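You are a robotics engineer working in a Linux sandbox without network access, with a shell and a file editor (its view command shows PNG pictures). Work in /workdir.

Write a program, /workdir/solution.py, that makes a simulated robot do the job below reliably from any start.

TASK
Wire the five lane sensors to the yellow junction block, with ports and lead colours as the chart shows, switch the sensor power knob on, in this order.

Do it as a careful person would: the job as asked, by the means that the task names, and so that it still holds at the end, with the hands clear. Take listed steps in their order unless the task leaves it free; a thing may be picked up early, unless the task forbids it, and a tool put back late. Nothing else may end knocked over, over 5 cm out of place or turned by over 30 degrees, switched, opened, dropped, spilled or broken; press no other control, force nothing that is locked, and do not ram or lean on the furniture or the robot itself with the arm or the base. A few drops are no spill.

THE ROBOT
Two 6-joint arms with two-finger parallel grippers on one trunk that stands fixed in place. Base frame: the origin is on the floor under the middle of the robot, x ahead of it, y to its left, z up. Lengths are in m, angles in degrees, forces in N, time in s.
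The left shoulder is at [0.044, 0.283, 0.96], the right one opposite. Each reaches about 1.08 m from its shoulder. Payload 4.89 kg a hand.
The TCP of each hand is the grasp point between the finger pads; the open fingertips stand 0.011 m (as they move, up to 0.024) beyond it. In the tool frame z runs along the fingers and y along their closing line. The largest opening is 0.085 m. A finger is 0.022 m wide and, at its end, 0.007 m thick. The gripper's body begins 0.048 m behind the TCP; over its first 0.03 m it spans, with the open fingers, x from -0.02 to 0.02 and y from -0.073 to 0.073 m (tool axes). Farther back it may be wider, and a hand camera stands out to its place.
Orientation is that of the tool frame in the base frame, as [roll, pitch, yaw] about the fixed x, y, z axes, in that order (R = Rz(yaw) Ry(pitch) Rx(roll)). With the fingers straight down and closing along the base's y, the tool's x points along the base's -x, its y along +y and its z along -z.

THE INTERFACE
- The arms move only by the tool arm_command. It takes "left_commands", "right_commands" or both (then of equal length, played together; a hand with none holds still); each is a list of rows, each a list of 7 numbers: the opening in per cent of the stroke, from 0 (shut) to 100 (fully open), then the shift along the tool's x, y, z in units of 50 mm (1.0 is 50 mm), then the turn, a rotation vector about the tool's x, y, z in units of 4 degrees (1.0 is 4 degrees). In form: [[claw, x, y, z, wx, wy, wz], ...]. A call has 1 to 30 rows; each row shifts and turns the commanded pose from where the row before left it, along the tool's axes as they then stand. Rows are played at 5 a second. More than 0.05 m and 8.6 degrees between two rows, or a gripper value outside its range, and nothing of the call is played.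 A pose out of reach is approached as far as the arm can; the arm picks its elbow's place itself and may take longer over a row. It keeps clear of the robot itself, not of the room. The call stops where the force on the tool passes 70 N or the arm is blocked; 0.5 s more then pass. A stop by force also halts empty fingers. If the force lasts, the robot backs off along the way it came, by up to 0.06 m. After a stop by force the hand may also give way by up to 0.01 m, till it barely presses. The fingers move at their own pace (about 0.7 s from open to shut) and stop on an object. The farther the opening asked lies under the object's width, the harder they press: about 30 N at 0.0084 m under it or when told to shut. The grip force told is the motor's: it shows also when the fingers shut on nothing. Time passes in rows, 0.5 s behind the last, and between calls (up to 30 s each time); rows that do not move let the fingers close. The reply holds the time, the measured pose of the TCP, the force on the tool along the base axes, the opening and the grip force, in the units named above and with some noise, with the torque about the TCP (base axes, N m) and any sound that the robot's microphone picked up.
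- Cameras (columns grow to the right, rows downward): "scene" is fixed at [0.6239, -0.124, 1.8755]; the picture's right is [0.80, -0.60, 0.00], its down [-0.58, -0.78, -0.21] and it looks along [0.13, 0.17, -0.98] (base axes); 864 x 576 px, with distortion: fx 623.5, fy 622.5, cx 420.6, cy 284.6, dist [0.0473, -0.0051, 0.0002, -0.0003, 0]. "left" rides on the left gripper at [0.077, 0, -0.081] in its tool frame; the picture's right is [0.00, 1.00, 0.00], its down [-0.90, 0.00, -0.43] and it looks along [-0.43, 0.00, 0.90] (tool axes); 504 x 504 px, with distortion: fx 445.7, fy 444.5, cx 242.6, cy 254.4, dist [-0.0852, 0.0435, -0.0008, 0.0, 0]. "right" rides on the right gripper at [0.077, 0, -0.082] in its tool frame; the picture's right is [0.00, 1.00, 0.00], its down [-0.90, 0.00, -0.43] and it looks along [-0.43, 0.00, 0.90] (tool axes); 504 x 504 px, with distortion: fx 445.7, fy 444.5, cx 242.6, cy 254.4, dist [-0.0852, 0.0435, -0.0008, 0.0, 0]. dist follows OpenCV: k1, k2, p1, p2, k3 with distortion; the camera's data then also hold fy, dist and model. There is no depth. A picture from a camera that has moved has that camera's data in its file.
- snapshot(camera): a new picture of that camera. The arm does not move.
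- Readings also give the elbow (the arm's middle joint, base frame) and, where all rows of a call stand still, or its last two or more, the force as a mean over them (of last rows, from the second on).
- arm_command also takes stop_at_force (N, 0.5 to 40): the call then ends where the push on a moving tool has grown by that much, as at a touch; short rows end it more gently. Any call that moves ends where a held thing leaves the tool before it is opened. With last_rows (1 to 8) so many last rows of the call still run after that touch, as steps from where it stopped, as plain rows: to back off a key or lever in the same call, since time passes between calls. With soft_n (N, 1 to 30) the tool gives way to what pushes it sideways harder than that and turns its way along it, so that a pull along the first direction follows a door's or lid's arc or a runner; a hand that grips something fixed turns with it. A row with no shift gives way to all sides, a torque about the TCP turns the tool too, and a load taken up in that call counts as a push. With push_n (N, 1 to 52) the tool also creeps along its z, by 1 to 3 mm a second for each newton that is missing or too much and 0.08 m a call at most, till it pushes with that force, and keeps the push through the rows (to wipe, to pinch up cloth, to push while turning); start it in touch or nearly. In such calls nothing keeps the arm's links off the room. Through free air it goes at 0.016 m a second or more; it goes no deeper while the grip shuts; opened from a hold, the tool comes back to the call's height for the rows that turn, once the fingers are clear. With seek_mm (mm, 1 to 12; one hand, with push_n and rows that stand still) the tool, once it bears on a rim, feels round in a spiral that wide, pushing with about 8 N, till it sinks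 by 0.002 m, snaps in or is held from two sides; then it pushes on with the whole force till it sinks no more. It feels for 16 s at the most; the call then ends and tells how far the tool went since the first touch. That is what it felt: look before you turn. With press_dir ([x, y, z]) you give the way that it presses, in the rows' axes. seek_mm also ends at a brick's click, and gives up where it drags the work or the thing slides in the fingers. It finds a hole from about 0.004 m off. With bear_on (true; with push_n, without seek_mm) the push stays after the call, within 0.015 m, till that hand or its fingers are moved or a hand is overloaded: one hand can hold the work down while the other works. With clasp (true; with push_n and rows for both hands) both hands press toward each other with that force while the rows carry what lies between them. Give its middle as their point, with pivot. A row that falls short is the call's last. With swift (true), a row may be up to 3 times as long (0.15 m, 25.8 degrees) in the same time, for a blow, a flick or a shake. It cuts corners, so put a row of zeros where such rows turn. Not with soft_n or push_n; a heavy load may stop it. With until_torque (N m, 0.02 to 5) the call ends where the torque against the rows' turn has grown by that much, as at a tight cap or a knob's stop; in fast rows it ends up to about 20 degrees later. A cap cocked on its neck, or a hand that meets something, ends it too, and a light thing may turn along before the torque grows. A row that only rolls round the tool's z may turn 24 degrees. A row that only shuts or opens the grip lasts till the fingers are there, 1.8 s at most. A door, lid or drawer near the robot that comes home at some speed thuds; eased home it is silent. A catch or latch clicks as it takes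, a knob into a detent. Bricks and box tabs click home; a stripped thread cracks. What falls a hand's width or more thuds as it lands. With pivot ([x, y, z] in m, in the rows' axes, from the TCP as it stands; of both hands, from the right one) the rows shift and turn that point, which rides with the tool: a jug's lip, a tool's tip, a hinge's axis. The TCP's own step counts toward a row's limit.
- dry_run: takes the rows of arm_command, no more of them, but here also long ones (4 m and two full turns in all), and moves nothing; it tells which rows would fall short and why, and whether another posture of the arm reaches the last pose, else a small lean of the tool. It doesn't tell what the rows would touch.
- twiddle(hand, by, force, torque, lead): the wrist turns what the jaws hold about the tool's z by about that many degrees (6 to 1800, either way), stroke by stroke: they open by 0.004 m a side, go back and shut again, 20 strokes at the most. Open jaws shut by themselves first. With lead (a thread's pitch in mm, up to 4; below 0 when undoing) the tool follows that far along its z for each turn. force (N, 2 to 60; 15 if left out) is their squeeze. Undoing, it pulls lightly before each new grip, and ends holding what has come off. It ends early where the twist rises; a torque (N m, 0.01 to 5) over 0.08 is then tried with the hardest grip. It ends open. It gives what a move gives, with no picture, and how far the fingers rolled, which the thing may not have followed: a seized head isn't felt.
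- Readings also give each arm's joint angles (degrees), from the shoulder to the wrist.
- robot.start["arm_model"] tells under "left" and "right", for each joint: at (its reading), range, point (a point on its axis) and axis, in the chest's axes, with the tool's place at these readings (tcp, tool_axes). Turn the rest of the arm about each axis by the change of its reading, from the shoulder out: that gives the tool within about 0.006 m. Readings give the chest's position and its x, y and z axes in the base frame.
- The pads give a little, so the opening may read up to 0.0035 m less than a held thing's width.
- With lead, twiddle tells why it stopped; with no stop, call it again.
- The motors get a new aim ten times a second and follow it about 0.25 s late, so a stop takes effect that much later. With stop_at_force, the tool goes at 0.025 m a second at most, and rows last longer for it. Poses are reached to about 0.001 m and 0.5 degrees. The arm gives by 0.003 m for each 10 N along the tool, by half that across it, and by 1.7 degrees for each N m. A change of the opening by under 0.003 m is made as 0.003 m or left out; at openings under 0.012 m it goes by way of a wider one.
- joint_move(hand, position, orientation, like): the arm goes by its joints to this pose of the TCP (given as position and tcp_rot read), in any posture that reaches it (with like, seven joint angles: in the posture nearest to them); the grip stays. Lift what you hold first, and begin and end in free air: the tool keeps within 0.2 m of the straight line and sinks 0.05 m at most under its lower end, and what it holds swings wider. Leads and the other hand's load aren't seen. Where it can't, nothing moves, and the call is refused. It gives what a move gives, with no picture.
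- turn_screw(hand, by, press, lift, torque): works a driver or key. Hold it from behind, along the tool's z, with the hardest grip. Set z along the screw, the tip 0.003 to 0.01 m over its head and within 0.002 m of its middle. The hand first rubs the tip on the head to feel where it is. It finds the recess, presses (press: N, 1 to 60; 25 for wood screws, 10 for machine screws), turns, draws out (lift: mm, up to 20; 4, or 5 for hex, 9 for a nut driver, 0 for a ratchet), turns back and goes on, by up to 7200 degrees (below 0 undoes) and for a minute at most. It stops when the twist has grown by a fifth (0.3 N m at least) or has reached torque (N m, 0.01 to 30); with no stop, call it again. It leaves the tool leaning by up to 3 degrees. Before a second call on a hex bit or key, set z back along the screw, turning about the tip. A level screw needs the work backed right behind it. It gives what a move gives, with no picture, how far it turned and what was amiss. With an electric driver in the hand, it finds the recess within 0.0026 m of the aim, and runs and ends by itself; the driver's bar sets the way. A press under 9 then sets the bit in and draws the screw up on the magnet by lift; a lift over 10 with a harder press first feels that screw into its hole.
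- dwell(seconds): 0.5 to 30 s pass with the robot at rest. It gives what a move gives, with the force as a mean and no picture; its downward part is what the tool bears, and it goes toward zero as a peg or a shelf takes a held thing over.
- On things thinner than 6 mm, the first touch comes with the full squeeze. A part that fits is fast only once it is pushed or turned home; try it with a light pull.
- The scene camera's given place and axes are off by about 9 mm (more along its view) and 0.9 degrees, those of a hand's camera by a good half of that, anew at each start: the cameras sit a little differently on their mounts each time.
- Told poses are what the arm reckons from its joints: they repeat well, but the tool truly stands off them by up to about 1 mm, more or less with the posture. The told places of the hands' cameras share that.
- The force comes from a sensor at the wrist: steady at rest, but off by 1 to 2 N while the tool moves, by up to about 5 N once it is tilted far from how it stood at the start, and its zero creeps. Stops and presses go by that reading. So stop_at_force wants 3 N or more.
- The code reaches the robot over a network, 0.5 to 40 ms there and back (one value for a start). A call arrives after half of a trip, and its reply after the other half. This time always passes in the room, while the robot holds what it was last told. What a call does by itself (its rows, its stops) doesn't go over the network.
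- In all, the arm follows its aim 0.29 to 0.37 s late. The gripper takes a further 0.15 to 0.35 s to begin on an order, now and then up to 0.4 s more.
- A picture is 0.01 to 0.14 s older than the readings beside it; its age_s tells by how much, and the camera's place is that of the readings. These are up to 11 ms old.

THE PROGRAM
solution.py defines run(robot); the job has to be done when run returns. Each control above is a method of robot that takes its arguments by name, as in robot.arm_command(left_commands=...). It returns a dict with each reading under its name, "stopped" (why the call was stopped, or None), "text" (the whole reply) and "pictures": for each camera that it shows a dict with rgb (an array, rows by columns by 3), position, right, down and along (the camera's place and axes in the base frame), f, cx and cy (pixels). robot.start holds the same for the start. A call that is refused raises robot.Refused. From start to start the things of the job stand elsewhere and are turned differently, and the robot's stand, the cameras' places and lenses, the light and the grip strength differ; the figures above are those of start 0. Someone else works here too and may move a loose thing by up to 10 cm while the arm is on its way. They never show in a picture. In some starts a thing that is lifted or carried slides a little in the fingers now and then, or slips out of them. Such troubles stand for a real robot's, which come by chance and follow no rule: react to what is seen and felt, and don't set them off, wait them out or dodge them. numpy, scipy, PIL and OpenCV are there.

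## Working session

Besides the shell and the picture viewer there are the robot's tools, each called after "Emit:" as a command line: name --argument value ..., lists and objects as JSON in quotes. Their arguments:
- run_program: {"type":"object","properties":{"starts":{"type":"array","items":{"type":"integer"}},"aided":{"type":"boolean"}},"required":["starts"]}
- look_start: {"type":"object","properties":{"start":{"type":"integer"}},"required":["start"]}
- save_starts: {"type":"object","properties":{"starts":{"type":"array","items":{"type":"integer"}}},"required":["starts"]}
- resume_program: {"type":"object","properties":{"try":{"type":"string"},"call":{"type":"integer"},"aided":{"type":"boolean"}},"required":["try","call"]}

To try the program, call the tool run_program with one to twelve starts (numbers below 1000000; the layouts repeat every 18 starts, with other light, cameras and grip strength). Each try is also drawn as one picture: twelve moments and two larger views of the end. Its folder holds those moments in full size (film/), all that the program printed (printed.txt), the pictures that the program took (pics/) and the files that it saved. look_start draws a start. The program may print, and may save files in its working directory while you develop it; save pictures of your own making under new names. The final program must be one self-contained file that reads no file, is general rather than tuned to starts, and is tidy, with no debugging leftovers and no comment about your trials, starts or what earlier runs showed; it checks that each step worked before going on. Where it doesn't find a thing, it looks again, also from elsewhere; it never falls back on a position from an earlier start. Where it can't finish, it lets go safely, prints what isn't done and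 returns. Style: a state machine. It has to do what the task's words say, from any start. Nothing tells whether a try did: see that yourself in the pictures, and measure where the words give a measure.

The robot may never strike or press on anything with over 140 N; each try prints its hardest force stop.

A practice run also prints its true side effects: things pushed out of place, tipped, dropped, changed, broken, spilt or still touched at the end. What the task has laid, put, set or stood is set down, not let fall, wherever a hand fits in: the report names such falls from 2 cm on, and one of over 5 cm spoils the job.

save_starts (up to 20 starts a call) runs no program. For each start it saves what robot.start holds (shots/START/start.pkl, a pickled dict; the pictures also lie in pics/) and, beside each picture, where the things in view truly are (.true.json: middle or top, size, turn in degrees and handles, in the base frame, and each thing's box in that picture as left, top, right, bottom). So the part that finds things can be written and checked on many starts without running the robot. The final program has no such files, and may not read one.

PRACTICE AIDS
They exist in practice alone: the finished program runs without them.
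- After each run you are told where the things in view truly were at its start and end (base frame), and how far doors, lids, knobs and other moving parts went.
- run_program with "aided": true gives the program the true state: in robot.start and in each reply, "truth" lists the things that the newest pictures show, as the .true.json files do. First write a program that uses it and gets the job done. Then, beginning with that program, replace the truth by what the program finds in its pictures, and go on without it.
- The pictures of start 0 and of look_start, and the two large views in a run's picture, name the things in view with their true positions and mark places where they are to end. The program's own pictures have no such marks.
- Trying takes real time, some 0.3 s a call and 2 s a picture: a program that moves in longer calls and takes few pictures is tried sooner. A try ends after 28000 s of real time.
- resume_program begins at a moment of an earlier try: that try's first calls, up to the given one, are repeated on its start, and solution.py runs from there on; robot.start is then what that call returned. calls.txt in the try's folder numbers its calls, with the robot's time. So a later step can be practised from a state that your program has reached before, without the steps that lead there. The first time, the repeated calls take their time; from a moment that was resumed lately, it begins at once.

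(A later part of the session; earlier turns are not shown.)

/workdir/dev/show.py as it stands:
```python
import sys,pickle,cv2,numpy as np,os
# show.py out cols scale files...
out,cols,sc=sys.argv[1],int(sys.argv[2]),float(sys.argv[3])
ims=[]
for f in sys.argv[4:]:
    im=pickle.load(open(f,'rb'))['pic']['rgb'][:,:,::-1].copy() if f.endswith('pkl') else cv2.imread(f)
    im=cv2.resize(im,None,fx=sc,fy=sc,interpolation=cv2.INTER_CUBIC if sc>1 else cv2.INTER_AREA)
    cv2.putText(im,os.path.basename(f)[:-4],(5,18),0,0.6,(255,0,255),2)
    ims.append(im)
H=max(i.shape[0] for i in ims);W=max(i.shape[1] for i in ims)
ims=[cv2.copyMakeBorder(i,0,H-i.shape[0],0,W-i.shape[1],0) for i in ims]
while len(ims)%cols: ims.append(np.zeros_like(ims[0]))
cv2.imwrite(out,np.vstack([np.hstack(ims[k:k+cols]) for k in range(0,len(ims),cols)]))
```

View /workdir/dev/o.png

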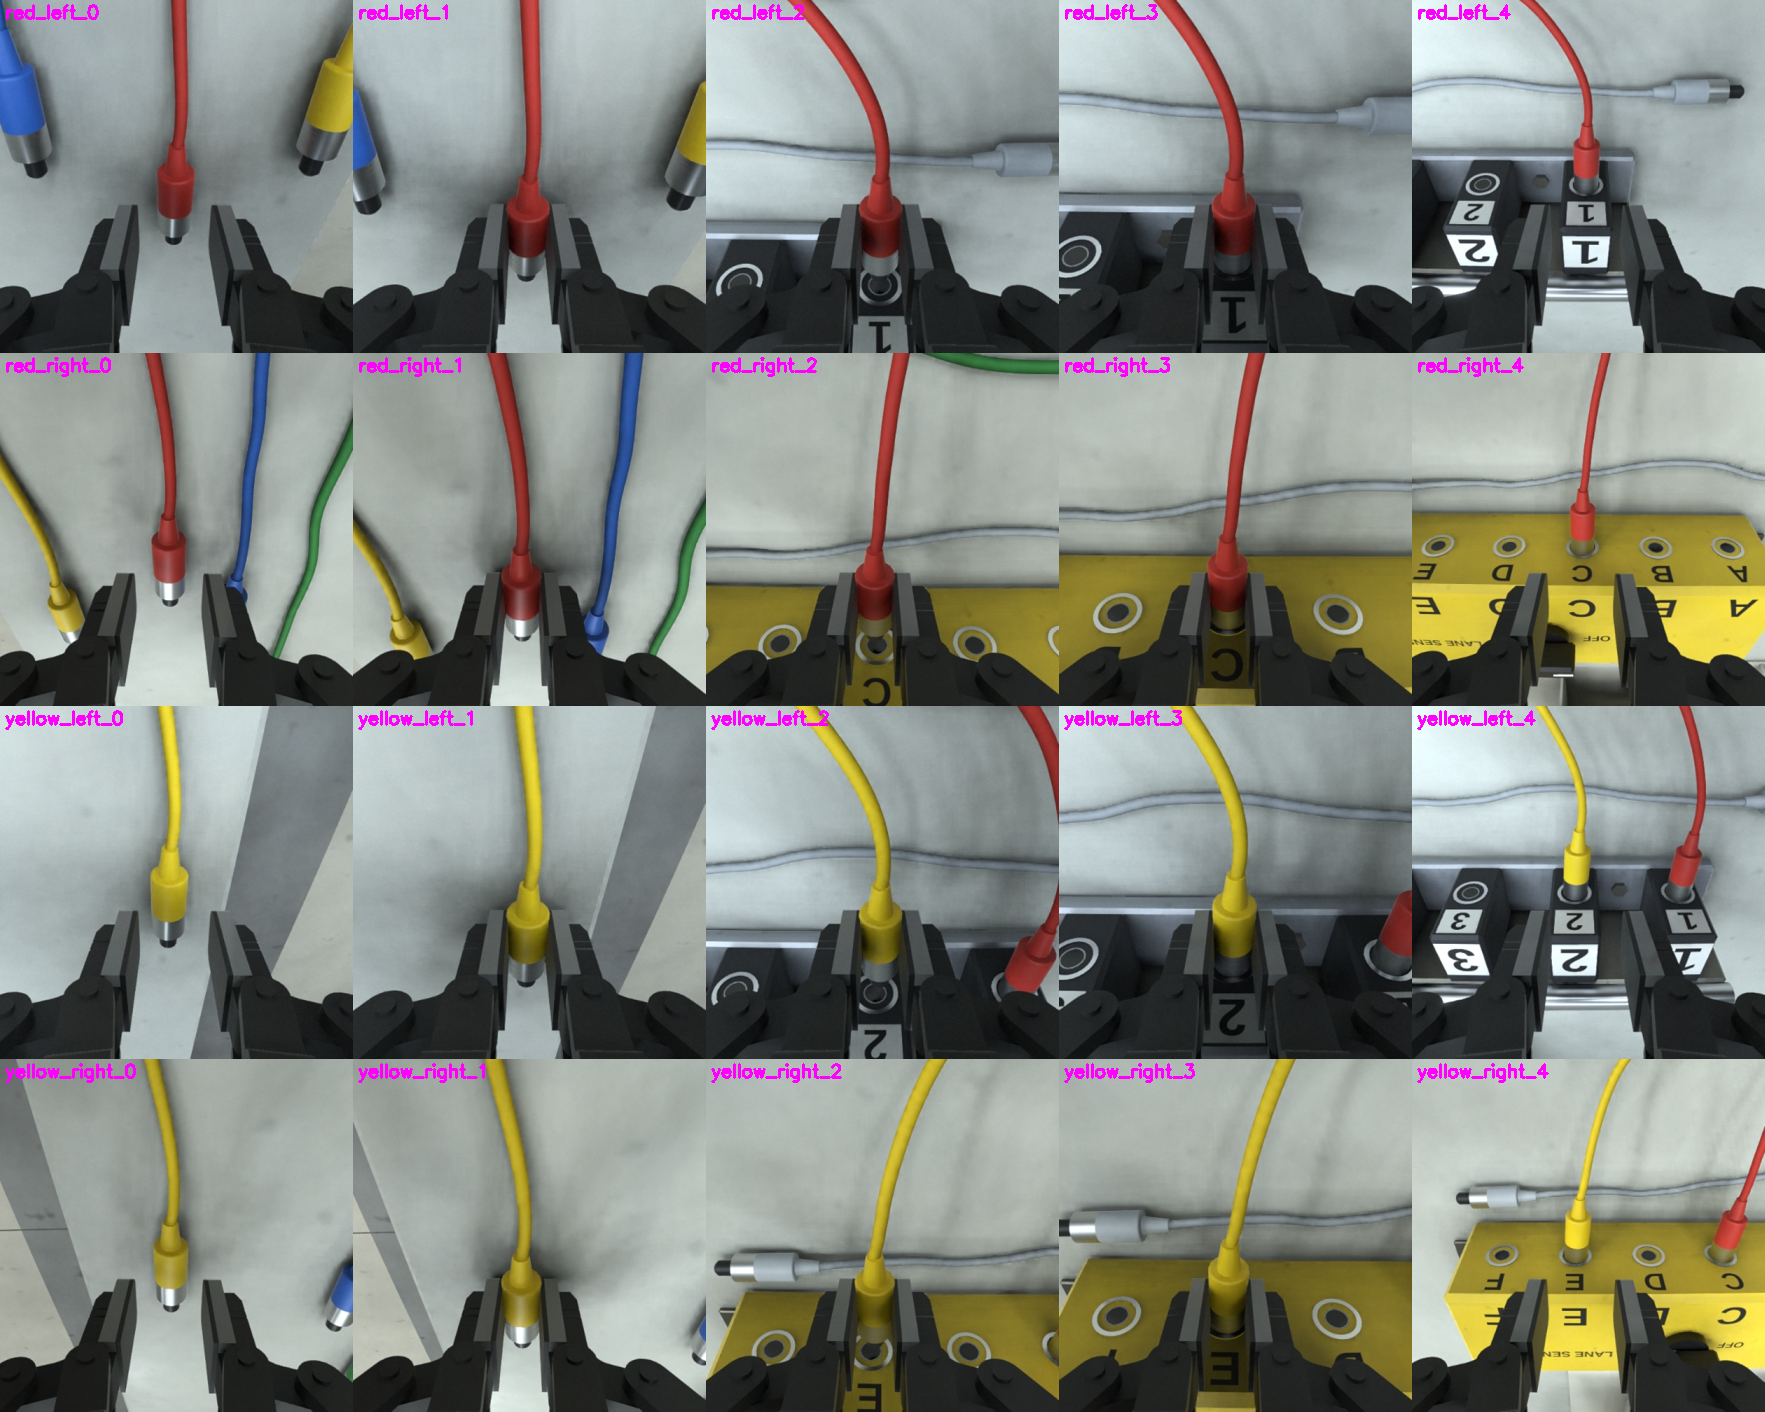

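View /workdir/dev/o2.png

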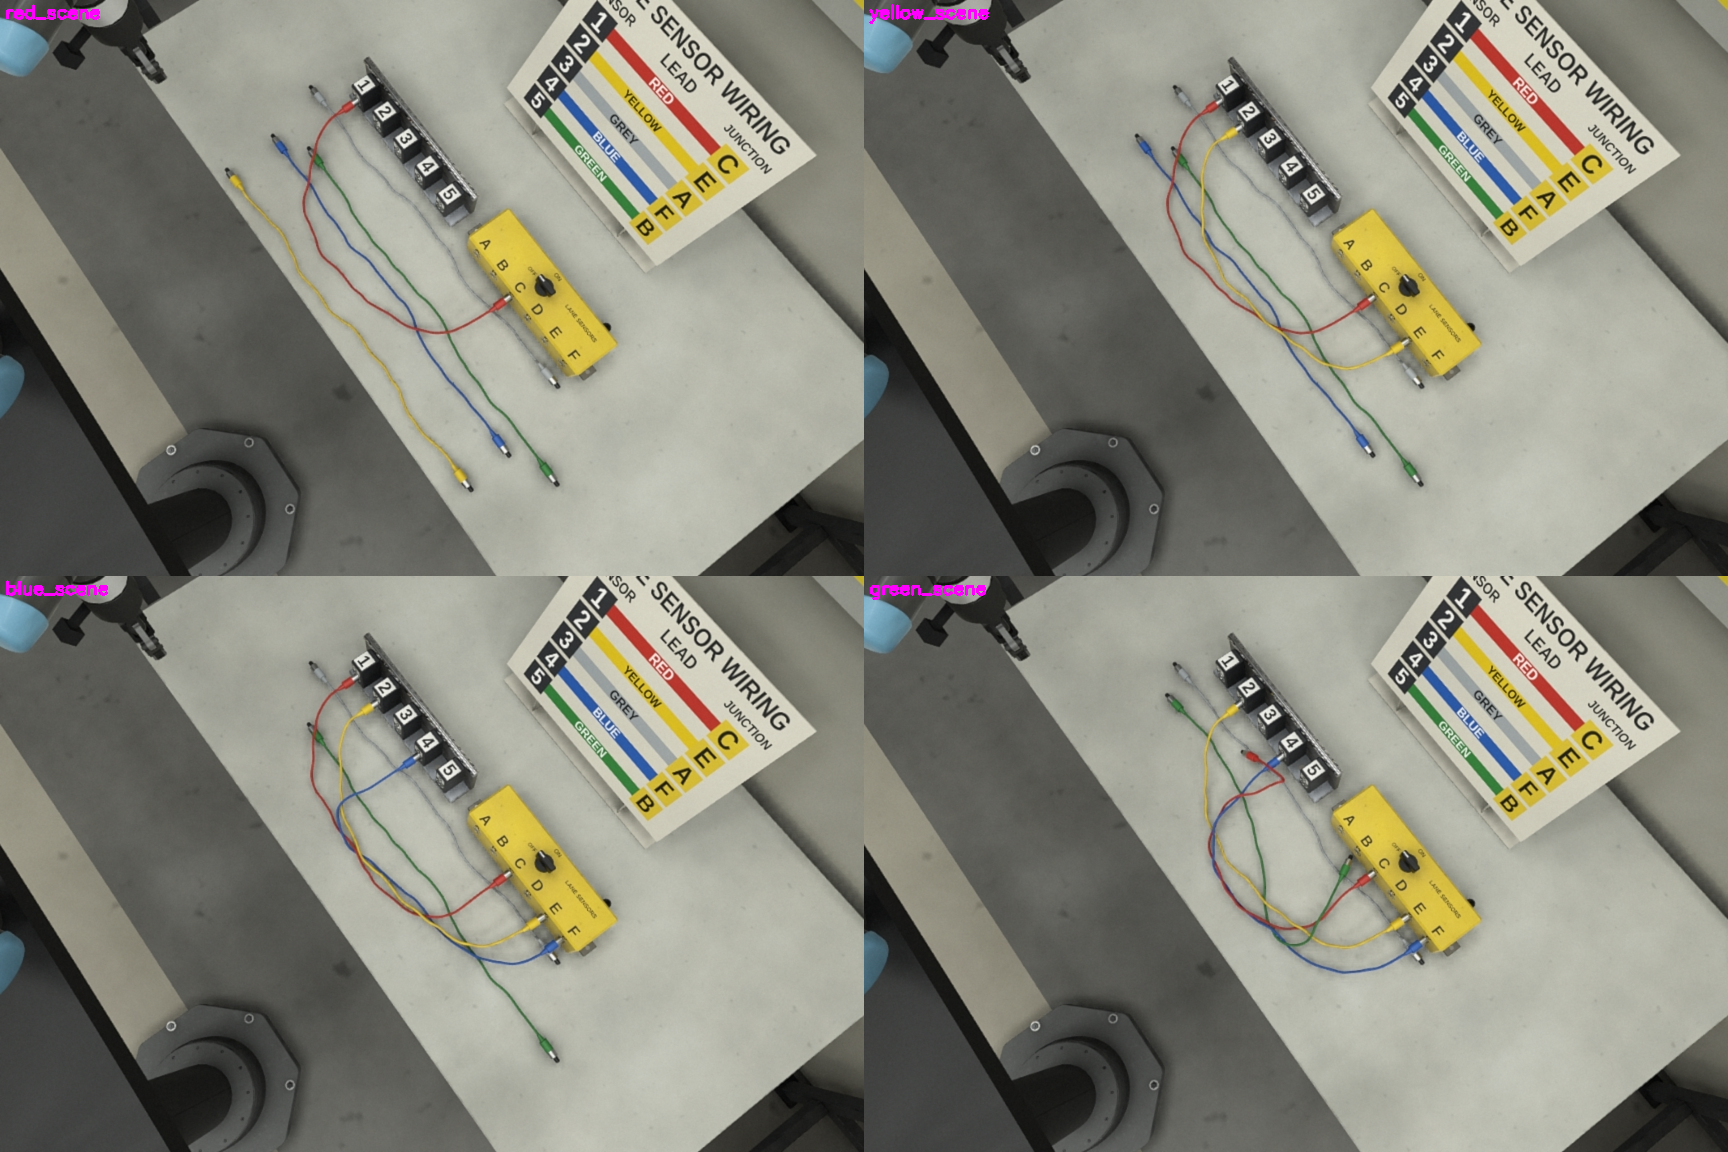

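```bash
cd /workdir; grep -m1 -A0 "stopped in row" runs/004_start0/log.txt | cut -c100-; cat > dev/lib1.py <<'E'
import numpy as np, pickle, time, builtins
from scipy.spatial.transform import Rotation as Rot
_log=open('log.txt','w')
def print(*a): builtins.print(*a,file=_log,flush=True)
def rpy(a): return Rot.from_euler('xyz',a,degrees=True).as_matrix()
DOWN=np.diag([-1.,1,-1])
def tool(yaw=0,lean=0,side=0):
    return Rot.from_euler('ZXY',[yaw,side,-lean],degrees=True).as_matrix()@DOWN
def extra(r): return [l for l in r['text'].split('\n') if not l.startswith(('left_','right_','chest','clock','truth','left joints','right joints'))]
class H:
    def __init__(s,robot):
        s.r=robot; s.last=robot.start; s.grip={'left':100,'right':100}; s.st=dict(robot.start)
        s.cmd={h:s.pose(h) for h in s.grip}
    def pose(s,h): return np.array(s.st[h+'_position']),rpy(s.st[h+'_tcp_rot'])
    def upd(s,r):
        s.last=r; s.st.update(r); return r
    def rows(s,h,p,R,step=0.04,ang=7,grip=None):
        p0,R0=s.cmd[h]
        if grip is not None: s.grip[h]=grip
        rv=Rot.from_matrix(R0.T@R).as_rotvec()
        n=max(1,int(np.ceil(max(np.linalg.norm(p-p0)/step,np.degrees(np.linalg.norm(rv))/ang))))
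        out=[];Rc=R0
        for i in range(n):
            d=Rc.T@(p-p0)/n
            out.append([s.grip[h],*(d/0.05),*(np.degrees(rv)/n/4)])
            Rc=Rc@Rot.from_rotvec(rv/n).as_matrix()
        return [[float(v) for v in r] for r in out]
    def rep(s,h,tag,ref=None):
        r=s.last;q,Q=s.pose(h)
        print(f"t={r['clock']} {tag} {((q-(s.cmd[h][0] if ref is None else ref))*1000).round(1)} F {r[h+'_wrist_force']} gap {r[h+'_finger_gap']} gf {r[h+'_grasp_force']}",extra(r))
    def move(s,h,p,R=None,step=0.04,ang=7,grip=None,**kw):
        p=np.array(p,float)
        if R is None: R=s.cmd[h][1]
        rows=s.rows(h,p,R,step,ang,grip)
        s.cmd[h]=(p,R)
        for i in range(0,len(rows),30):
            r=s.upd(s.r.arm_command(**{h+'_commands':rows[i:i+30]},**kw))
            if r['stopped']: s.cmd[h]=s.pose(h); break
        if np.linalg.norm(s.pose(h)[0]-s.cmd[h][0])>0.006: s.rep(h,'SHORT'); s.cmd[h]=s.pose(h)
        return r
    def still(s,h,n,grip=None,**kw):
        if grip is not None: s.grip[h]=grip
        return s.upd(s.r.arm_command(**{h+'_commands':[[s.grip[h],0,0,0,0,0,0]]*n},**kw))
    def snap(s,c,name):
        r=s.upd(s.r.snapshot(camera=c))
        pickle.dump({'pic':r['pictures'][c],'st':{k:v for k,v in s.st.items() if k not in('pictures','arm_model')}},open(name+'.pkl','wb'))
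        return r['pictures'][c]
def tplug(truth,col,side):
    P=sorted([np.array(t['centre']) for t in truth if t['name']==col+' plug'],key=lambda c:-c[1]*side)[0]
    C=np.array([t for t in truth if t['name']==col+' lead'][0]['corners'])
    c=C[np.argmin(np.linalg.norm(C-P,axis=1))]; d=P-c
    return P,d/np.linalg.norm(d)
E
cat > dev/e4.py <<'E'
def wall(h,robot,ky):
    for hand,y,yaw,sg in (('right',ky-0.08,-90,1),('left',ky+0.425,90,-1)):
        for lean,phi in ((0,0),(15,0),(0,10),(0,15),(0,20),(0,25),(0,30),(0,40)):
            R=tool(yaw,lean,-sg*phi)
            if R[0,2]<-1e-6: R=tool(yaw,lean,sg*phi)
            tip=np.array([0.795,y,0.74+0.002+0.0175*np.sin(np.radians(phi))+0.008*np.sin(np.radians(lean))])
            tcp=tip-R[:,2]*0.0245
            h.move(hand,tcp+[0,0,0.03],R,grip=25)
            if lean==0 and phi in (0,20):
                h.move(hand,tcp+[0.01*(phi>0),0,0.003],R);h.move(hand,tcp+[0.01*(phi>0),0,-0.006],R,step=0.001,stop_at_force=4); h.rep(hand,f'table phi {phi} (0=2mm clear)',tcp)
            h.move(hand,tcp+[0,0,0.004],R)
            h.move(hand,tcp+[0.07,0,0.004],R,step=0.003,stop_at_force=4); h.rep(hand,f'{hand} lean {lean} phi {phi} tip to wall',tcp+[0.075,0,0.004])
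            h.move(hand,tcp+[-0.005,0,0.03],R)
        h.move(hand,tcp+[0,0,0.12],R)
        h.move(hand,[0.6,ky+0.15-sg*0.5,0.95],tool(0,0))
    hand='right'
    K=np.array([0.918,ky,0.826])
    R=tool(90,25);h.move(hand,K-R[:,2]*0.0245+[0,0,0.06],R,grip=35);h.snap(hand,'k0')
    h.move(hand,K-R[:,2]*0.0245,R,step=0.005,stop_at_force=5);h.rep(hand,'knob down');h.still(hand,3,0);h.rep(hand,'knob shut');h.snap(hand,'k1')
    for a in list(range(80,-1,-10))+[-3,-6]:
        R=tool(a,25);h.move(hand,K-R[:,2]*0.0245,R,ang=4);h.rep(hand,f"knob {a} {h.last[hand+'_torque']}")
    h.snap(hand,'k2');h.still(hand,3,35);h.move(hand,K-R[:,2]*0.0245+[-0.03,0,0.08],R);h.snap(hand,'k3')
def ins(h,robot,ky,cases):
    for col,hand,y,lean,phi,delta,off,mode in cases:
        side=1 if hand=='left' else -1
        h.snap('scene','tmp'); P,d=tplug(h.last['truth'],col,side); print('==',col,hand,lean,phi,delta,off,mode)
        d[2]=0;yaw=np.degrees(np.arctan2(d[1],d[0]));R=tool(yaw,lean,phi)
        if R[0,2]<tool(yaw,lean,-phi)[0,2]: R=tool(yaw,lean,-phi)
        G=P-d*0.002; G[2]=0.7475; b=0.0245-delta
        tcp=G-R[:,2]*b
        h.move(hand,tcp+[0,0,0.10],R,grip=26)
        h.move(hand,tcp-R[:,2]*0.02,R)
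        h.move(hand,tcp,R,step=0.004,stop_at_force=4); h.rep(hand,'down',tcp)
        h.still(hand,3,0); h.rep(hand,'shut'); h.snap(hand,f'{col}_{hand}_1')
        h.move(hand,tcp+[0,0,0.06]-d*0.02,R)
        R=tool(0,lean); home=np.array([0.87-0.0195,y+off[0],0.78+off[1]])-R[:,2]*b
        h.move(hand,home+[-0.05,0,0.03],R);h.snap(hand,f'{col}_{hand}_2'); h.move(hand,home+[-0.014,0,0],R); h.snap(hand,f'{col}_{hand}_3'); print(tplug(h.last['truth'],col,side))
        pd=[float(v) for v in R.T@[1,0,0]]
        if mode=='seek': h.still(hand,8,push_n=20,seek_mm=5,press_dir=pd)
        elif mode=='push': h.still(hand,10,push_n=20,press_dir=pd)
        elif mode=='soft': h.still(hand,10,push_n=20,soft_n=3,press_dir=pd)
        else: h.move(hand,home+[0.005,0,0],R,step=0.002,stop_at_force=22)
        h.rep(hand,'pushed',home); h.still(hand,2); h.rep(hand,'rest',home); h.snap(hand,f'{col}_{hand}_4'); print(tplug(h.last['truth'],col,side))
        h.cmd[hand]=h.pose(hand)
        if col=='green':
            p,Q=h.pose(hand)
            for s in range(1,9):
                h.move(hand,p-[0.001*s,0,0],Q); h.rep(hand,f'pull {s}',home)
            h.still(hand,10,push_n=20,press_dir=pd);h.rep(hand,'again',home);h.cmd[hand]=h.pose(hand)
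        h.still(hand,3,28);h.rep(hand,'open',home); h.cmd[hand]=h.pose(hand); h.move(hand,h.pose(hand)[0]-R[:,2]*0.05,R); h.snap(hand,f'{col}_{hand}_5');print(tplug(h.last['truth'],col,side))
        h.move(hand,[0.6,ky+0.15+side*0.5,0.95],tool(0,0))
def run(robot):
    h=H(robot)
    ky=[t for t in robot.start['truth'] if 'knob' in t['name']][0]['pivot'][1]
    S=lambda n:ky+0.49-0.065*(n-1); B=lambda c:ky+0.12-0.048*'ABCDEF'.index(c)
    if ky==-0.125: wall(h,robot,ky)
    elif abs(robot.start['left_position'][0]-0.5101)<0.001:
        ins(h,robot,ky,[('green','left',S(5),15,0,0.004,(0.003,0),'seek'),('blue','left',S(4),5,0,0.002,(0,0),'push'),('blue','right',B('F'),0,0,0.002,(0,-0.003),'seek'),('yellow','left',S(2),15,0,0.001,(0.001,0),'soft'),('red','left',S(1),0,20,0.001,(0,0),'move')])
    else:
        ins(h,robot,ky,[('green','right',B('B'),15,0,0.004,(0,0),'push'),('blue','left',S(4),0,15,0.002,(0,0),'seek'),('blue','right',B('F'),0,25,0.0,(0,0),'push'),('yellow','left',S(2),10,0,0.002,(0,0.003),'seek'),('red','right',B('C'),10,10,0.002,(0.002,-0.002),'seek')])
E
cat dev/lib1.py dev/e4.py > solution.py
```

```text
1 stop stopped in row 13 (left hand): the force on the tool changed by as much as was asked; the commanded pose now lies on the row's line, as far along as the tool got pics []
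```

Emit:
run_program --starts '[11,0,16]' --aided true

```text
start 11: the program ran to its end; ended at 150 s after 96 calls; force stops 0; side effects: none; picture: runs/005_start11/film.png
truly, at the start (base frame, m): yellow lead middle [0.618, -0.008, 0.743]; yellow plug middle [0.627, 0.335, 0.747], turned 2.0 degrees; yellow plug middle [0.608, -0.351, 0.747], turned 8.0 degrees; red lead middle [0.745, 0.134, 0.743]; red plug middle [0.77, 0.488, 0.747], turned -1.0 degrees; red plug middle [0.721, -0.219, 0.747], turned -1.0 degrees; blue lead middle [0.69, 0.108, 0.743]; blue plug middle [0.698, 0.45, 0.747], turned 4.0 degrees; blue plug middle [0.684, -0.235, 0.747], turned 10.0 degrees; green lead middle [0.654, -0.05, 0.743]; green plug middle [0.641, 0.303, 0.747], turned 179.0 degrees; green plug middle [0.648, -0.404, 0.747], turned -2.0 degrees; grey lead middle [0.765, -0.039, 0.743]; grey plug middle [0.795, 0.302, 0.747], turned 169.0 degrees; grey plug middle [0.737, -0.38, 0.747], turned 171.0 degrees; sensor power knob middle [0.918, -0.125, 0.829], turned to 0.0 degrees (shut 0.0, open 90.0)
truly, at the end (base frame, m): yellow lead middle [0.618, -0.008, 0.743]; yellow plug middle [0.627, 0.335, 0.747], turned 2.0 degrees; yellow plug middle [0.608, -0.351, 0.747], turned 8.0 degrees; red lead middle [0.745, 0.134, 0.743]; red plug middle [0.77, 0.488, 0.747], turned -1.0 degrees; red plug middle [0.721, -0.219, 0.747], turned -1.0 degrees; blue lead middle [0.69, 0.108, 0.743]; blue plug middle [0.698, 0.45, 0.747], turned 4.0 degrees; blue plug middle [0.684, -0.235, 0.747], turned 10.0 degrees; green lead middle [0.654, -0.05, 0.743]; green plug middle [0.641, 0.303, 0.747], turned 179.0 degrees; green plug middle [0.648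, -0.404, 0.747], turned -2.0 degrees; grey lead middle [0.772, -0.04, 0.743]; grey plug middle [0.854, 0.289, 0.747], turned 144.0 degrees; sensor power knob middle [0.918, -0.125, 0.829], turned to 89.7 degrees (shut 0.0, open 90.0); wiring chart middle [1.12, -0.068, 0.903], turned -94.0 degrees
truly, parts that move: sensor power knob turns from 0 (shut) to 90 (open) degrees: 0 at the start, 0 to 90 on the way, 89.7 at the end

start 0: the program ran to its end; ended at 136 s after 99 calls; force stops 0; side effects: none; picture: runs/005_start0/film.png
truly, at the start (base frame, m): yellow lead middle [0.608, 0.093, 0.743]; yellow plug middle [0.598, 0.436, 0.747], turned 7.0 degrees; yellow plug middle [0.618, -0.249, 0.747], turned 6.0 degrees; red lead middle [0.66, 0.127, 0.743]; red plug middle [0.649, 0.481, 0.747], turned 5.0 degrees; red plug middle [0.671, -0.227, 0.747], turned 4.0 degrees; blue lead middle [0.704, 0.1, 0.743]; blue plug middle [0.705, 0.442, 0.747], turned 10.0 degrees; blue plug middle [0.705, -0.242, 0.747], turned 3.0 degrees; green lead middle [0.743, 0.027, 0.743]; green plug middle [0.746, 0.381, 0.747], turned 172.0 degrees; green plug middle [0.742, -0.328, 0.747], turned 168.0 degrees; grey lead middle [0.833, 0.141, 0.743]; grey plug middle [0.822, 0.483, 0.747], turned 176.0 degrees; grey plug middle [0.845, -0.201, 0.747], turned 179.0 degrees; sensor power knob middle [0.918, -0.075, 0.829], turned to 0.0 degrees (shut 0.0, open 90.0)
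truly, at the end (base frame, m): yellow lead middle [0.677, 0.097, 0.744]; yellow plug middle [0.848, 0.379, 0.748], turned 135.0 degrees; yellow plug middle [0.628, -0.232, 0.748], turned 8.0 degrees; red lead middle [0.705, 0.134, 0.749]; red plug middle [0.853, 0.415, 0.78], turned 92.0 degrees; red plug middle [0.672, -0.215, 0.748], turned 1.0 degrees; blue lead middle [0.711, 0.028, 0.754]; blue plug middle [0.853, 0.22, 0.78], turned 50.0 degrees; blue plug middle [0.853, -0.195, 0.78], turned 110.0 degrees; green lead middle [0.728, -0.062, 0.75]; green plug middle [0.853, 0.155, 0.78], turned 17.0 degrees; green plug middle [0.747, -0.389, 0.748], turned -4.0 degrees; grey lead middle [0.833, 0.141, 0.743]; grey plug middle [0.822, 0.483, 0.748], turned 161.0 degrees; grey plug middle [0.846, -0.201, 0.748], turned 23.0 degrees; sensor power knob middle [0.918, -0.075, 0.829], turned to 0.0 degrees (shut 0.0, open 90.0)
truly, parts that move: sensor power knob turns from 0 (shut) to 90 (open) degrees: 0 at the start, 0 to 0 on the way, 0 at the end

start 16: the program ran to its end; ended at 134 s after 99 calls; force stops 0; side effects: none; picture: runs/005_start16/film.png
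truly, at the start (base frame, m): yellow lead middle [0.616, 0.122, 0.743]; yellow plug middle [0.616, 0.465, 0.747], turned 5.0 degrees; yellow plug middle [0.617, -0.22, 0.747], turned 4.0 degrees; red lead middle [0.656, 0.103, 0.743]; red plug middle [0.648, 0.458, 0.747], turned 5.0 degrees; red plug middle [0.665, -0.251, 0.747], turned 4.0 degrees; blue lead middle [0.688, -0.005, 0.743]; blue plug middle [0.689, 0.338, 0.747], turned 11.0 degrees; blue plug middle [0.689, -0.347, 0.747], turned 4.0 degrees; green lead middle [0.807, 0.032, 0.743]; green plug middle [0.818, 0.387, 0.747], turned 171.0 degrees; green plug middle [0.798, -0.322, 0.747], turned 167.0 degrees; grey lead middle [0.752, -0.007, 0.743]; grey plug middle [0.78, 0.335, 0.747], turned 170.0 degrees; grey plug middle [0.726, -0.348, 0.747], turned 172.0 degrees; sensor power knob middle [0.918, -0.075, 0.829], turned to 0.0 degrees (shut 0.0, open 90.0)
truly, at the end (base frame, m): yellow lead middle [0.668, 0.107, 0.75]; yellow plug middle [0.853, 0.35, 0.78], turned 129.0 degrees; yellow plug middle [0.616, -0.223, 0.748], turned 176.0 degrees; red lead middle [0.671, 0.13, 0.749]; red plug middle [0.643, 0.465, 0.748], turned 7.0 degrees; red plug middle [0.853, -0.051, 0.78], turned 88.0 degrees; blue lead middle [0.71, 0.019, 0.754]; blue plug middle [0.853, 0.22, 0.781], turned 97.0 degrees; blue plug middle [0.853, -0.195, 0.78], turned 90.0 degrees; green lead middle [0.791, 0.149, 0.75]; green plug middle [0.818, 0.442, 0.748], turned 26.0 degrees; green plug middle [0.853, -0.003, 0.78], turned -75.0 degrees; grey lead middle [0.752, -0.007, 0.743]; grey plug middle [0.78, 0.335, 0.748], turned 154.0 degrees; grey plug middle [0.726, -0.348, 0.748], turned 41.0 degrees; sensor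 power knob middle [0.918, -0.075, 0.829], turned to 0.0 degrees (shut 0.0, open 90.0)
truly, parts that move: sensor power knob turns from 0 (shut) to 90 (open) degrees: 0 at the start, 0 to 0 on the way, 0 at the end
```

```bash
cd /workdir; cat runs/005_start11/log.txt | sed -e 's/stopped in row/row/; s/the force on the tool changed.*/touch/' | cut -c1-250
```

```text
t=6.3 table phi 0 (0=2mm clear) [ 0.3 -0.5 -2.3] F [0.3, 0.2, 1.2] gap 0.0211 gf 0.1 ["row 9 (right hand): touch
t=9.5 right lean 0 phi 0 tip to wall [-52.8   0.6   0.2] F [-0.4, -0.5, 1.0] gap 0.0211 gf 0.1 ["row 10 (right hand): touch
t=14.6 right lean 15 phi 0 tip to wall [-55.2   0.3   0.2] F [0.0, -0.9, 2.0] gap 0.0211 gf 0.1 ["row 9 (right hand): touch
t=20.9 right lean 0 phi 10 tip to wall [-36.9  -0.7  -0.1] F [0.1, -0.1, 0.5] gap 0.0211 gf 0.0 ["row 15 (right hand): touch
t=27.4 right lean 0 phi 15 tip to wall [-30.1   0.4  -0.3] F [-1.3, 0.3, 0.0] gap 0.0208 gf 0.1 ["row 17 (right hand): touch
t=32.7 table phi 20 (0=2mm clear) [10.  -0.3 -2.8] F [0.5, 0.2, -0.1] gap 0.0211 gf 0.0 ["row 10 (right hand): touch
t=38.0 right lean 0 phi 20 tip to wall [-23.2   0.2  -0.2] F [-1.6, -0.4, -0.6] gap 0.0208 gf 0.1 ["row 20 (right hand): touch
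t=45.7 right lean 0 phi 25 tip to wall [-17.1  -0.2   0.3] F [-2.0, -0.5, -1.1] gap 0.0208 gf 0.1 ["row 22 (right hand): touch
t=53.4 right lean 0 phi 30 tip to wall [-15.8  -0.4  -1.2] F [-0.3, -0.9, -1.5] gap 0.0208 gf 0.0 ["row 23 (right hand): touch
t=61.3 right lean 0 phi 40 tip to wall [-12.7   0.9  -1.5] F [-0.2, -0.3, -0.8] gap 0.0211 gf 0.0 ["row 23 (right hand): touch
t=73.3 table phi 0 (0=2mm clear) [ 0.7 -0.9 -2.5] F [-0.7, -0.4, 2.0] gap 0.0216 gf 0.1 ["row 10 (left hand): touch
t=76.5 left lean 0 phi 0 tip to wall [-53.4   0.1  -0.1] F [-1.1, 0.0, 0.4] gap 0.0216 gf 0.0 ["row 10 (left hand): touch
t=80.1 left lean 15 phi 0 tip to wall [-75.6  -0.6   1.6] F [-1.3, -0.3, 4.6] gap 0.0223 gf 0.2 ["row 1 (left hand): touch
t=84.3 left lean 0 phi 10 tip to wall [-70.    0.2   1.4] F [-1.2, -0.5, 3.7] gap 0.0216 gf 0.4 ["row 3 (left hand): touch
t=87.8 left lean 0 phi 15 tip to wall [-71.8   0.7  -1.8] F [-1.1, -0.3, 0.5] gap 0.0216 gf 0.0 ["row 3 (left hand): touch
t=91.7 table phi 20 (0=2mm clear) [10.3 -0.2  1.9] F [-0.6, 0.0, 0.4] gap 0.0216 gf 0.3 ["row 5 (left hand): touch
t=97.0 left lean 0 phi 20 tip to wall [-23.9   0.   -1.2] F [-2.1, -0.1, -0.8] gap 0.0216 gf 0.0 ["row 20 (left hand): touch
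t=104.4 left lean 0 phi 25 tip to wall [-17.7  -0.3   0.9] F [-1.7, 0.2, -0.9] gap 0.0216 gf 0.1 ["row 22 (left hand): touch
t=112.3 left lean 0 phi 30 tip to wall [-16.1   0.3  -1.1] F [-2.7, 0.4, -1.9] gap 0.0211 gf 0.0 ["row 23 (left hand): touch
t=120.2 left lean 0 phi 40 tip to wall [-13.1   0.4  -0.8] F [-1.5, 0.2, -1.6] gap 0.0216 gf 0.0 ["row 23 (left hand): touch
t=132.7 knob down [-0.9  0.2  1.5] F [0.4, 0.5, -0.9] gap 0.03 gf 0.1 []
t=134.5 knob shut [0.  0.3 1.8] F [3.5, 0.9, -0.4] gap 0.012 gf 24.8 []
t=135.7 knob 80 [0.26, 0.15, 0.07] [-0.  -0.   1.8] F [6.0, 0.7, 0.0] gap 0.012 gf 25.0 []
t=136.9 knob 70 [0.01, 0.26, 0.05] [-0.3 -0.3  1.6] F [6.1, 1.2, 0.1] gap 0.012 gf 24.9 []
t=138.1 knob 60 [0.09, 0.1, 0.07] [ 0.1 -0.1  1.6] F [3.3, 2.4, -0.6] gap 0.012 gf 25.3 []
t=139.2 knob 50 [0.01, 0.17, 0.04] [-0.1  0.   1.6] F [5.3, 1.2, -0.3] gap 0.012 gf 25.1 []
t=140.4 knob 40 [0.11, 0.16, 0.05] [-0.1 -0.   1.4] F [5.6, 1.8, 1.0] gap 0.012 gf 25.3 []
t=141.6 knob 30 [0.27, -0.3, 0.04] [ 0.1 -0.   1.6] F [4.9, 0.0, 0.0] gap 0.012 gf 24.4 []
t=142.8 knob 20 [0.25, -0.11, 0.05] [-0.1 -0.1  1.7] F [6.2, 0.6, 1.0] gap 0.012 gf 25.2 []
t=144.0 knob 10 [0.22, -0.05, 0.03] [-0.1 -0.1  1.7] F [5.6, 1.1, 1.1] gap 0.012 gf 25.1 []
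t=145.2 knob 0 [0.2, -0.09, 0.07] [-0.  -0.1  1.8] F [6.6, 2.0, 0.8] gap 0.012 gf 24.5 ['heard: click']
t=145.9 knob -3 [-0.08, -0.04, 0.67] [-0.2 -0.3  1.8] F [4.6, 0.2, 1.1] gap 0.0124 gf 25.1 []
t=146.7 knob -6 [0.37, -0.01, 0.96] [-0.5 -0.7  1.7] F [0.4, -2.9, 1.9] gap 0.0139 gf 25.0 []
```

```bash
cd /workdir; for s in 0 16; do cat runs/005_start$s/log.txt | sed -e 's/stopped in row/row/; s/the force on the tool changed.*/touch/; s/array//g; s/  */ /g' | grep -v " shut \| open "| cut -c1-290; done; python3 dev/show.py dev/o.png 5 0.7 runs/005_start0/yellow_left_?.pkl runs/005_start11/k?.pkl  runs/005_start0/green_left_4.pkl
```

```text
== green left 15 0 0.004 (0.003, 0) seek
t=6.2 down [0.4 0.7 0.5] F [-0.9, -0.1, 0.7] gap 0.0221 gf 0.0 []
(([0.838, 0.158, 0.78 ]), ([1., 0., 0.]))
t=22.1 pushed [ 4.5 -3.2 0.6] F [-2.8, -0.3, -0.2] gap 0.0147 gf 30.0 ['the left tool went since the first touch: [0.0135, -0.0041, 0.0004]', 'heard: snap', 'row 8 (left hand): it sank and bears again, or is held from two sides; the commanded pose is now the measured one']
t=23.2 rest [ 4.5 -3.2 0.6] F [-0.8, -0.8, -1.3] gap 0.0147 gf 29.5 []
(([0.853, 0.155, 0.78 ]), ([1., 0., 0.]))
t=24.1 pull 1 [ 4.5 -3.2 0.6] F [-1.0, -0.4, -0.5] gap 0.0147 gf 29.9 []
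t=24.9 pull 2 [ 4.3 -3.2 0.5] F [3.4, -0.7, -1.5] gap 0.0147 gf 29.9 []
t=25.8 pull 3 [ 4.1 -3.2 0.3] F [8.1, -1.1, -2.5] gap 0.0147 gf 29.8 []
t=26.6 pull 4 [ 3.1 -3. 0.3] F [7.8, -2.2, -2.1] gap 0.0147 gf 29.6 []
t=27.5 pull 5 [ 2. -3.1 0.5] F [7.9, -2.2, -1.8] gap 0.0147 gf 29.7 []
t=28.3 pull 6 [ 1. -3.2 0.3] F [8.4, -2.2, -1.8] gap 0.0147 gf 29.6 []
t=29.2 pull 7 [-2.1 -3. 0.7] F [2.0, -1.6, -0.7] gap 0.0147 gf 29.7 []
t=30.0 pull 8 [-2.8 -3.4 0.6] F [2.4, -1.0, -0.6] gap 0.0147 gf 29.4 []
t=32.7 again [ 5.1 -3.2 0.6] F [-16.6, 1.6, 4.6] gap 0.0147 gf 29.4 []
(([0.853, 0.155, 0.78 ]), ([0.99920096, 0. , 0.03996804]))
t=39.0 SHORT [ 1.9 1.1 -7.1] F [-0.5, 0.0, -0.2] gap 0.0239 gf 0.1 []
== blue left 5 0 0.002 (0, 0) push
t=45.4 down [ 0.1 -0.3 -0.1] F [-0.5, -0.2, 0.7] gap 0.0208 gf 0.1 []
(([0.839, 0.22 , 0.779]), ([1., 0., 0.]))
t=55.1 pushed [ 0.9 -0.3 -0.9] F [-13.7, 0.8, 3.9] gap 0.0147 gf 29.5 ['heard: snap']
t=56.2 rest [ 0.9 -0.3 -0.9] F [-13.5, 0.6, 3.9] gap 0.0147 gf 29.9 []
(([0.853, 0.22 , 0.779]), ([1., 0., 0.]))
(([0.853, 0.22 , 0.779]), ([1., 0., 0.]))
== blue right 0 0 0.002 (0, -0.003) seek
t=68.8 down [ 0.1 -0.2 0.1] F [0.9, 0.4, 0.1] gap 0.0221 gf 0.0 []
(([ 0.839, -0.195, 0.778]), ([1., 0., 0.]))
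t=83.4 pushed [3.1 0. 3.5] F [-0.7, 0.0, -0.1] gap 0.0147 gf 29.7 ['the right tool went since the first touch: [0.0134, -0.0001, 0.0032]', 'heard: snap', 'row 8 (right hand): it sank and bears again, or is held from two sides; the commanded pose is now the measured one']
t=84.5 rest [3.1 0. 3.5] F [0.7, 0.4, 0.0] gap 0.0147 gf 29.6 []
(([ 0.853, -0.195, 0.78 ]), ([1., 0., 0.]))
(([ 0.853, -0.195, 0.78 ]), ([1., 0., 0.]))
== yellow left 15 0 0.001 (0.001, 0) soft
t=96.2 down [ 3.8 -0.3 -3.2] F [-0.4, -0.2, 0.7] gap 0.0212 gf 0.0 []
(([0.842, 0.351, 0.782]), ([1., 0., 0.]))
t=106.1 pushed [-9.4 -0.1 -0.8] F [-18.8, -2.1, -0.2] gap 0.0147 gf 29.8 []
t=107.1 rest [-9.4 -0.1 -0.8] F [-18.9, -1.8, 0.0] gap 0.0147 gf 29.8 []
(([0.843, 0.351, 0.781]), ([0.99926117, 0. , 0.03843312]))
(([0.841, 0.371, 0.748]), ([0.83205029, 0.5547002 , 0. ]))
== red left 0 20 0.001 (0, 0) move
t=119.3 SHORT [ 6. 0.8 -1.1] F [-1.5, -0.9, -0.8] gap 0.0212 gf 0.1 []
t=119.3 down [ 6. 0.8 -1.1] F [-1.5, -0.9, -0.8] gap 0.0212 gf 0.1 []
(([0.838, 0.415, 0.781]), ([1., 0., 0.]))
t=129.2 pushed [1.6 0. 0.1] F [-12.6, -0.4, 2.7] gap 0.0147 gf 29.9 ['heard: snap']
t=130.3 rest [1.6 0. 0.1] F [-12.8, -0.1, 2.9] gap 0.0147 gf 29.9 []
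(([0.853, 0.415, 0.78 ]), ([ 0.99920096, 0. , -0.03996804]))
(([0.853, 0.415, 0.78 ]), ([ 0.99920096, 0. , -0.03996804]))
== green right 15 0 0.004 (0, 0) push
t=6.4 down [-0.3 -0.5 -0.4] F [-0.1, -0.2, 0.1] gap 0.0224 gf 0.0 []
(([ 0.837, -0.004, 0.78 ]), ([1., 0., 0.]))
t=16.2 pushed [ 1.7 0.2 -0.1] F [-18.5, -2.3, 2.2] gap 0.0147 gf 22.7 ['heard: snap']
t=17.3 rest [ 1.7 0.2 -0.1] F [-18.3, -2.1, 2.4] gap 0.0147 gf 22.2 []
(([ 0.853, -0.003, 0.78 ]), ([1., 0., 0.]))
t=18.2 pull 1 [ 1.7 0.2 -0.2] F [-14.5, -2.1, 1.9] gap 0.0147 gf 22.9 []
t=19.1 pull 2 [ 1.6 0.2 -0.2] F [-11.0, 0.2, 1.2] gap 0.0147 gf 22.8 []
t=19.9 pull 3 [ 1.6 0.2 -0.3] F [-9.6, -1.2, 1.1] gap 0.0147 gf 22.5 []
t=20.8 pull 4 [ 1.6 0.1 -0.3] F [-6.0, 1.1, 0.5] gap 0.0147 gf 22.8 []
t=21.7 pull 5 [ 1.5 0.1 -0.4] F [-1.7, 2.0, -0.5] gap 0.0147 gf 23.0 []
t=22.6 pull 6 [ 1.4 0.1 -0.5] F [2.2, 2.3, -1.2] gap 0.0147 gf 23.3 []
t=23.4 SHORT [ 6.7 -0.2 -0.4] F [4.2, 3.7, -1.7] gap 0.0147 gf 22.9 []
t=23.4 pull 7 [ 1.4 0. -0.5] F [4.2, 3.7, -1.7] gap 0.0147 gf 22.9 []
t=24.3 pull 8 [-7.1 0.1 0.1] F [0.4, 2.2, 0.5] gap 0.0147 gf 22.5 ['heard: pop']
t=27.0 again [2.2 0.4 0.5] F [-18.6, -1.7, 4.2] gap 0.0147 gf 23.0 ['heard: snap']
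(([ 0.853, -0.003, 0.78 ]), ([ 0.99920096, 0. , -0.03996804]))
== blue left 0 15 0.002 (0, 0) seek
t=39.8 down [0.5 0.2 0.1] F [-0.6, 0.6, -0.5] gap 0.022 gf 0.1 []
(([0.839, 0.22 , 0.78 ]), ([1., 0., 0.]))
t=51.6 pushed [ 3. -0.2 1.3] F [-0.7, -0.4, -0.5] gap 0.0147 gf 22.2 ['the left tool went since the first touch: [0.0097, 0.0001, 0.0011]', 'heard: snap', 'row 8 (left hand): it sank and bears again, or is held from two sides; the commanded pose is now the measured one']
t=52.6 rest [ 3. -0.2 1.3] F [0.0, -0.7, -0.3] gap 0.0147 gf 23.1 []
(([0.853, 0.22 , 0.781]), ([ 0.99920096, 0. , -0.03996804]))
(([0.853, 0.22 , 0.781]), ([ 0.99920096, 0. , -0.03996804]))
== blue right 0 25 0.0 (0, 0) push
t=63.3 SHORT [ 5.5 -0.2 -3.3] F [1.1, -0.3, -0.3] gap 0.0213 gf 0.1 []
t=64.8 down [ 0.1 -0.6 -0.2] F [0.7, -0.3, 0.1] gap 0.0213 gf 0.0 []
(([ 0.838, -0.197, 0.779]), ([ 0.99920096, -0.03996804, 0. ]))
t=74.8 pushed [1.3 0.4 0.2] F [-9.4, 2.1, 2.8] gap 0.014 gf 22.5 ['heard: snap']
t=75.9 rest [1.3 0.4 0.2] F [-9.5, 2.0, 2.8] gap 0.014 gf 22.8 []
(([ 0.853, -0.195, 0.78 ]), ([1., 0., 0.]))
(([ 0.853, -0.195, 0.78 ]), ([1., 0., 0.]))
== yellow left 10 0 0.002 (0, 0.003) seek
t=88.1 down [ 0.6 -0.6 -1.5] F [-0.1, 0.4, 0.5] gap 0.0213 gf 0.0 []
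(([0.839, 0.35 , 0.784]), ([0.99926117, 0. , 0.03843312]))
t=101.6 pushed [ 3.4 0.2 -3.2] F [-1.9, -0.1, -1.2] gap 0.0147 gf 23.0 ['the left tool went since the first touch: [0.0132, 0.001, -0.0019]', 'heard: snap', 'row 8 (left hand): it sank and bears again, or is held from two sides; the commanded pose is now the measured one']
t=102.7 rest [ 3.4 0.2 -3.2] F [-0.3, 0.0, -2.1] gap 0.0147 gf 23.0 []
(([0.853, 0.35 , 0.78 ]), ([ 0.99920096, 0. , -0.03996804]))
(([0.853, 0.35 , 0.78 ]), ([ 0.99920096, 0. , -0.03996804]))
== red right 10 10 0.002 (0.002, -0.002) seek
t=115.4 down [ 2.1 -0.8 -1.5] F [0.3, -0.3, 0.3] gap 0.0213 gf 0.0 ["row 5 (right hand): touch
(([ 0.838, -0.05 , 0.779]), ([1., 0., 0.]))
t=127.3 pushed [ 4.5 -1.2 1.4] F [-1.7, -0.6, -1.1] gap 0.0147 gf 22.7 ['the right tool went since the first touch: [0.0106, 0.0002, 0.0015]', 'heard: snap', 'row 8 (right hand): it sank and bears again, or is held from two sides; the commanded pose is now the measured one']
t=128.4 rest [ 4.5 -1.2 1.4] F [-0.4, -0.3, -0.9] gap 0.0147 gf 23.3 []
(([ 0.853, -0.051, 0.78 ]), ([1., 0., 0.]))
(([ 0.853, -0.051, 0.78 ]), ([1., 0., 0.]))
```

View /workdir/dev/o.png

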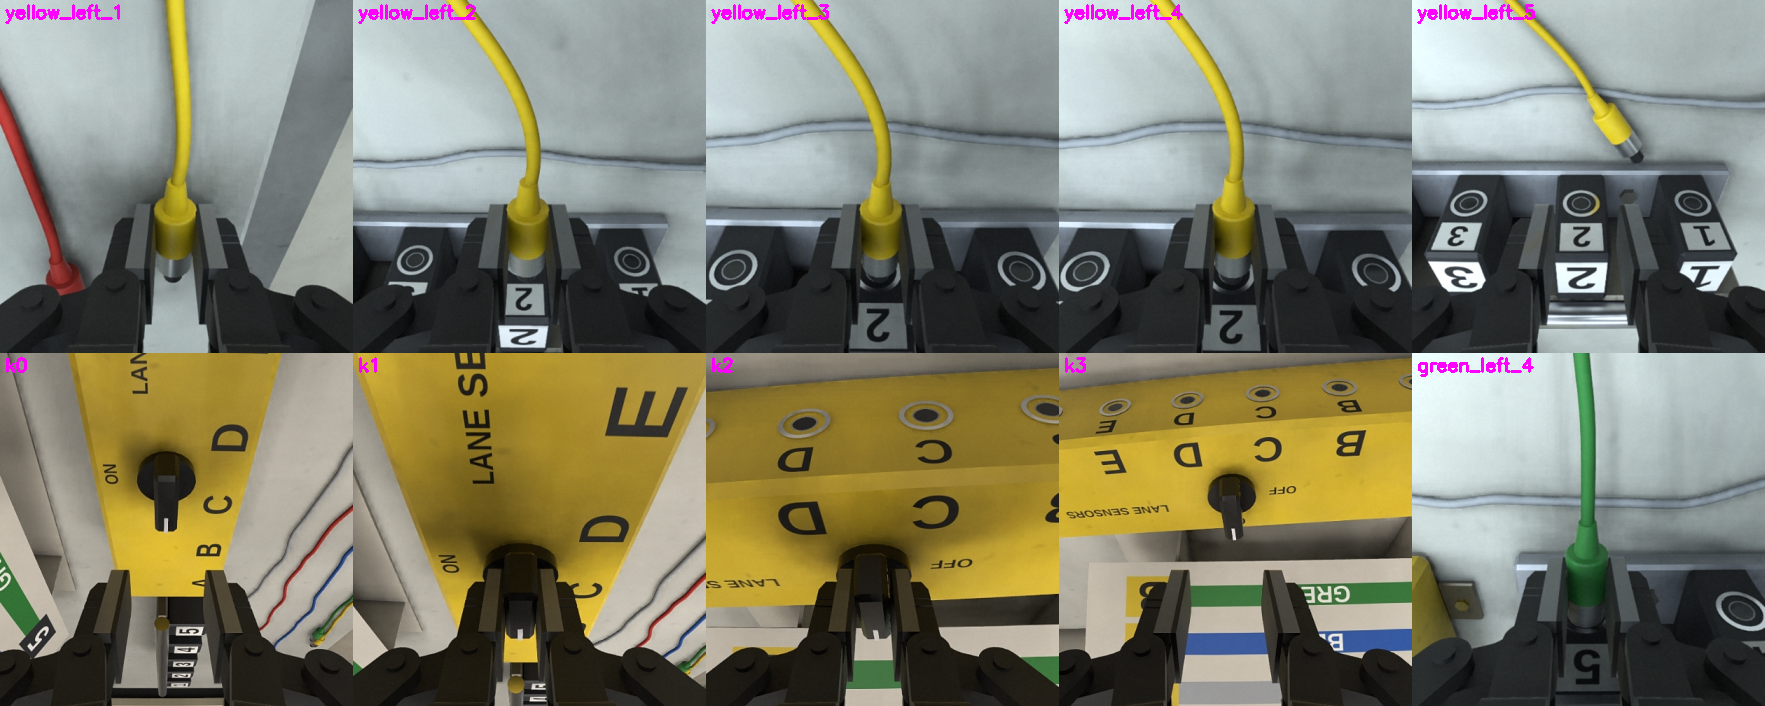

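Emit:
save_starts --starts '[18,19,20,21,22,23,24,25,26,27,28,29,30,31,32,33,34,35,36,37]'

```text
shots/18: start.pkl, pics/000_scene.true.json, pics/000_right.true.json, pics/000_left.true.json
shots/19: start.pkl, pics/000_scene.true.json, pics/000_right.true.json, pics/000_left.true.json
shots/20: start.pkl, pics/000_scene.true.json, pics/000_right.true.json, pics/000_left.true.json
shots/21: start.pkl, pics/000_scene.true.json, pics/000_right.true.json, pics/000_left.true.json
shots/22: start.pkl, pics/000_scene.true.json, pics/000_right.true.json, pics/000_left.true.json
shots/23: start.pkl, pics/000_scene.true.json, pics/000_right.true.json, pics/000_left.true.json
shots/24: start.pkl, pics/000_scene.true.json, pics/000_right.true.json, pics/000_left.true.json
shots/25: start.pkl, pics/000_scene.true.json, pics/000_right.true.json, pics/000_left.true.json
shots/26: start.pkl, pics/000_scene.true.json, pics/000_right.true.json, pics/000_left.true.json
shots/27: start.pkl, pics/000_scene.true.json, pics/000_right.true.json, pics/000_left.true.json
shots/28: start.pkl, pics/000_scene.true.json, pics/000_right.true.json, pics/000_left.true.json
shots/29: start.pkl, pics/000_scene.true.json, pics/000_right.true.json, pics/000_left.true.json
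shots/30: start.pkl, pics/000_scene.true.json, pics/000_right.true.json, pics/000_left.true.json
shots/31: start.pkl, pics/000_scene.true.json, pics/000_right.true.json, pics/000_left.true.json
shots/32: start.pkl, pics/000_scene.true.json, pics/000_right.true.json, pics/000_left.true.json
shots/33: start.pkl, pics/000_scene.true.json, pics/000_right.true.json, pics/000_left.true.json
shots/34: start.pkl, pics/000_scene.true.json, pics/000_right.true.json, pics/000_left.true.json
shots/35: start.pkl, pics/000_scene.true.json, pics/000_right.true.json, pics/000_left.true.json
shots/36: start.pkl, pics/000_scene.true.json, pics/000_right.true.json, pics/000_left.true.json
shots/37: start.pkl, pics/000_scene.true.json, pics/000_right.true.json, pics/000_left.true.json
```

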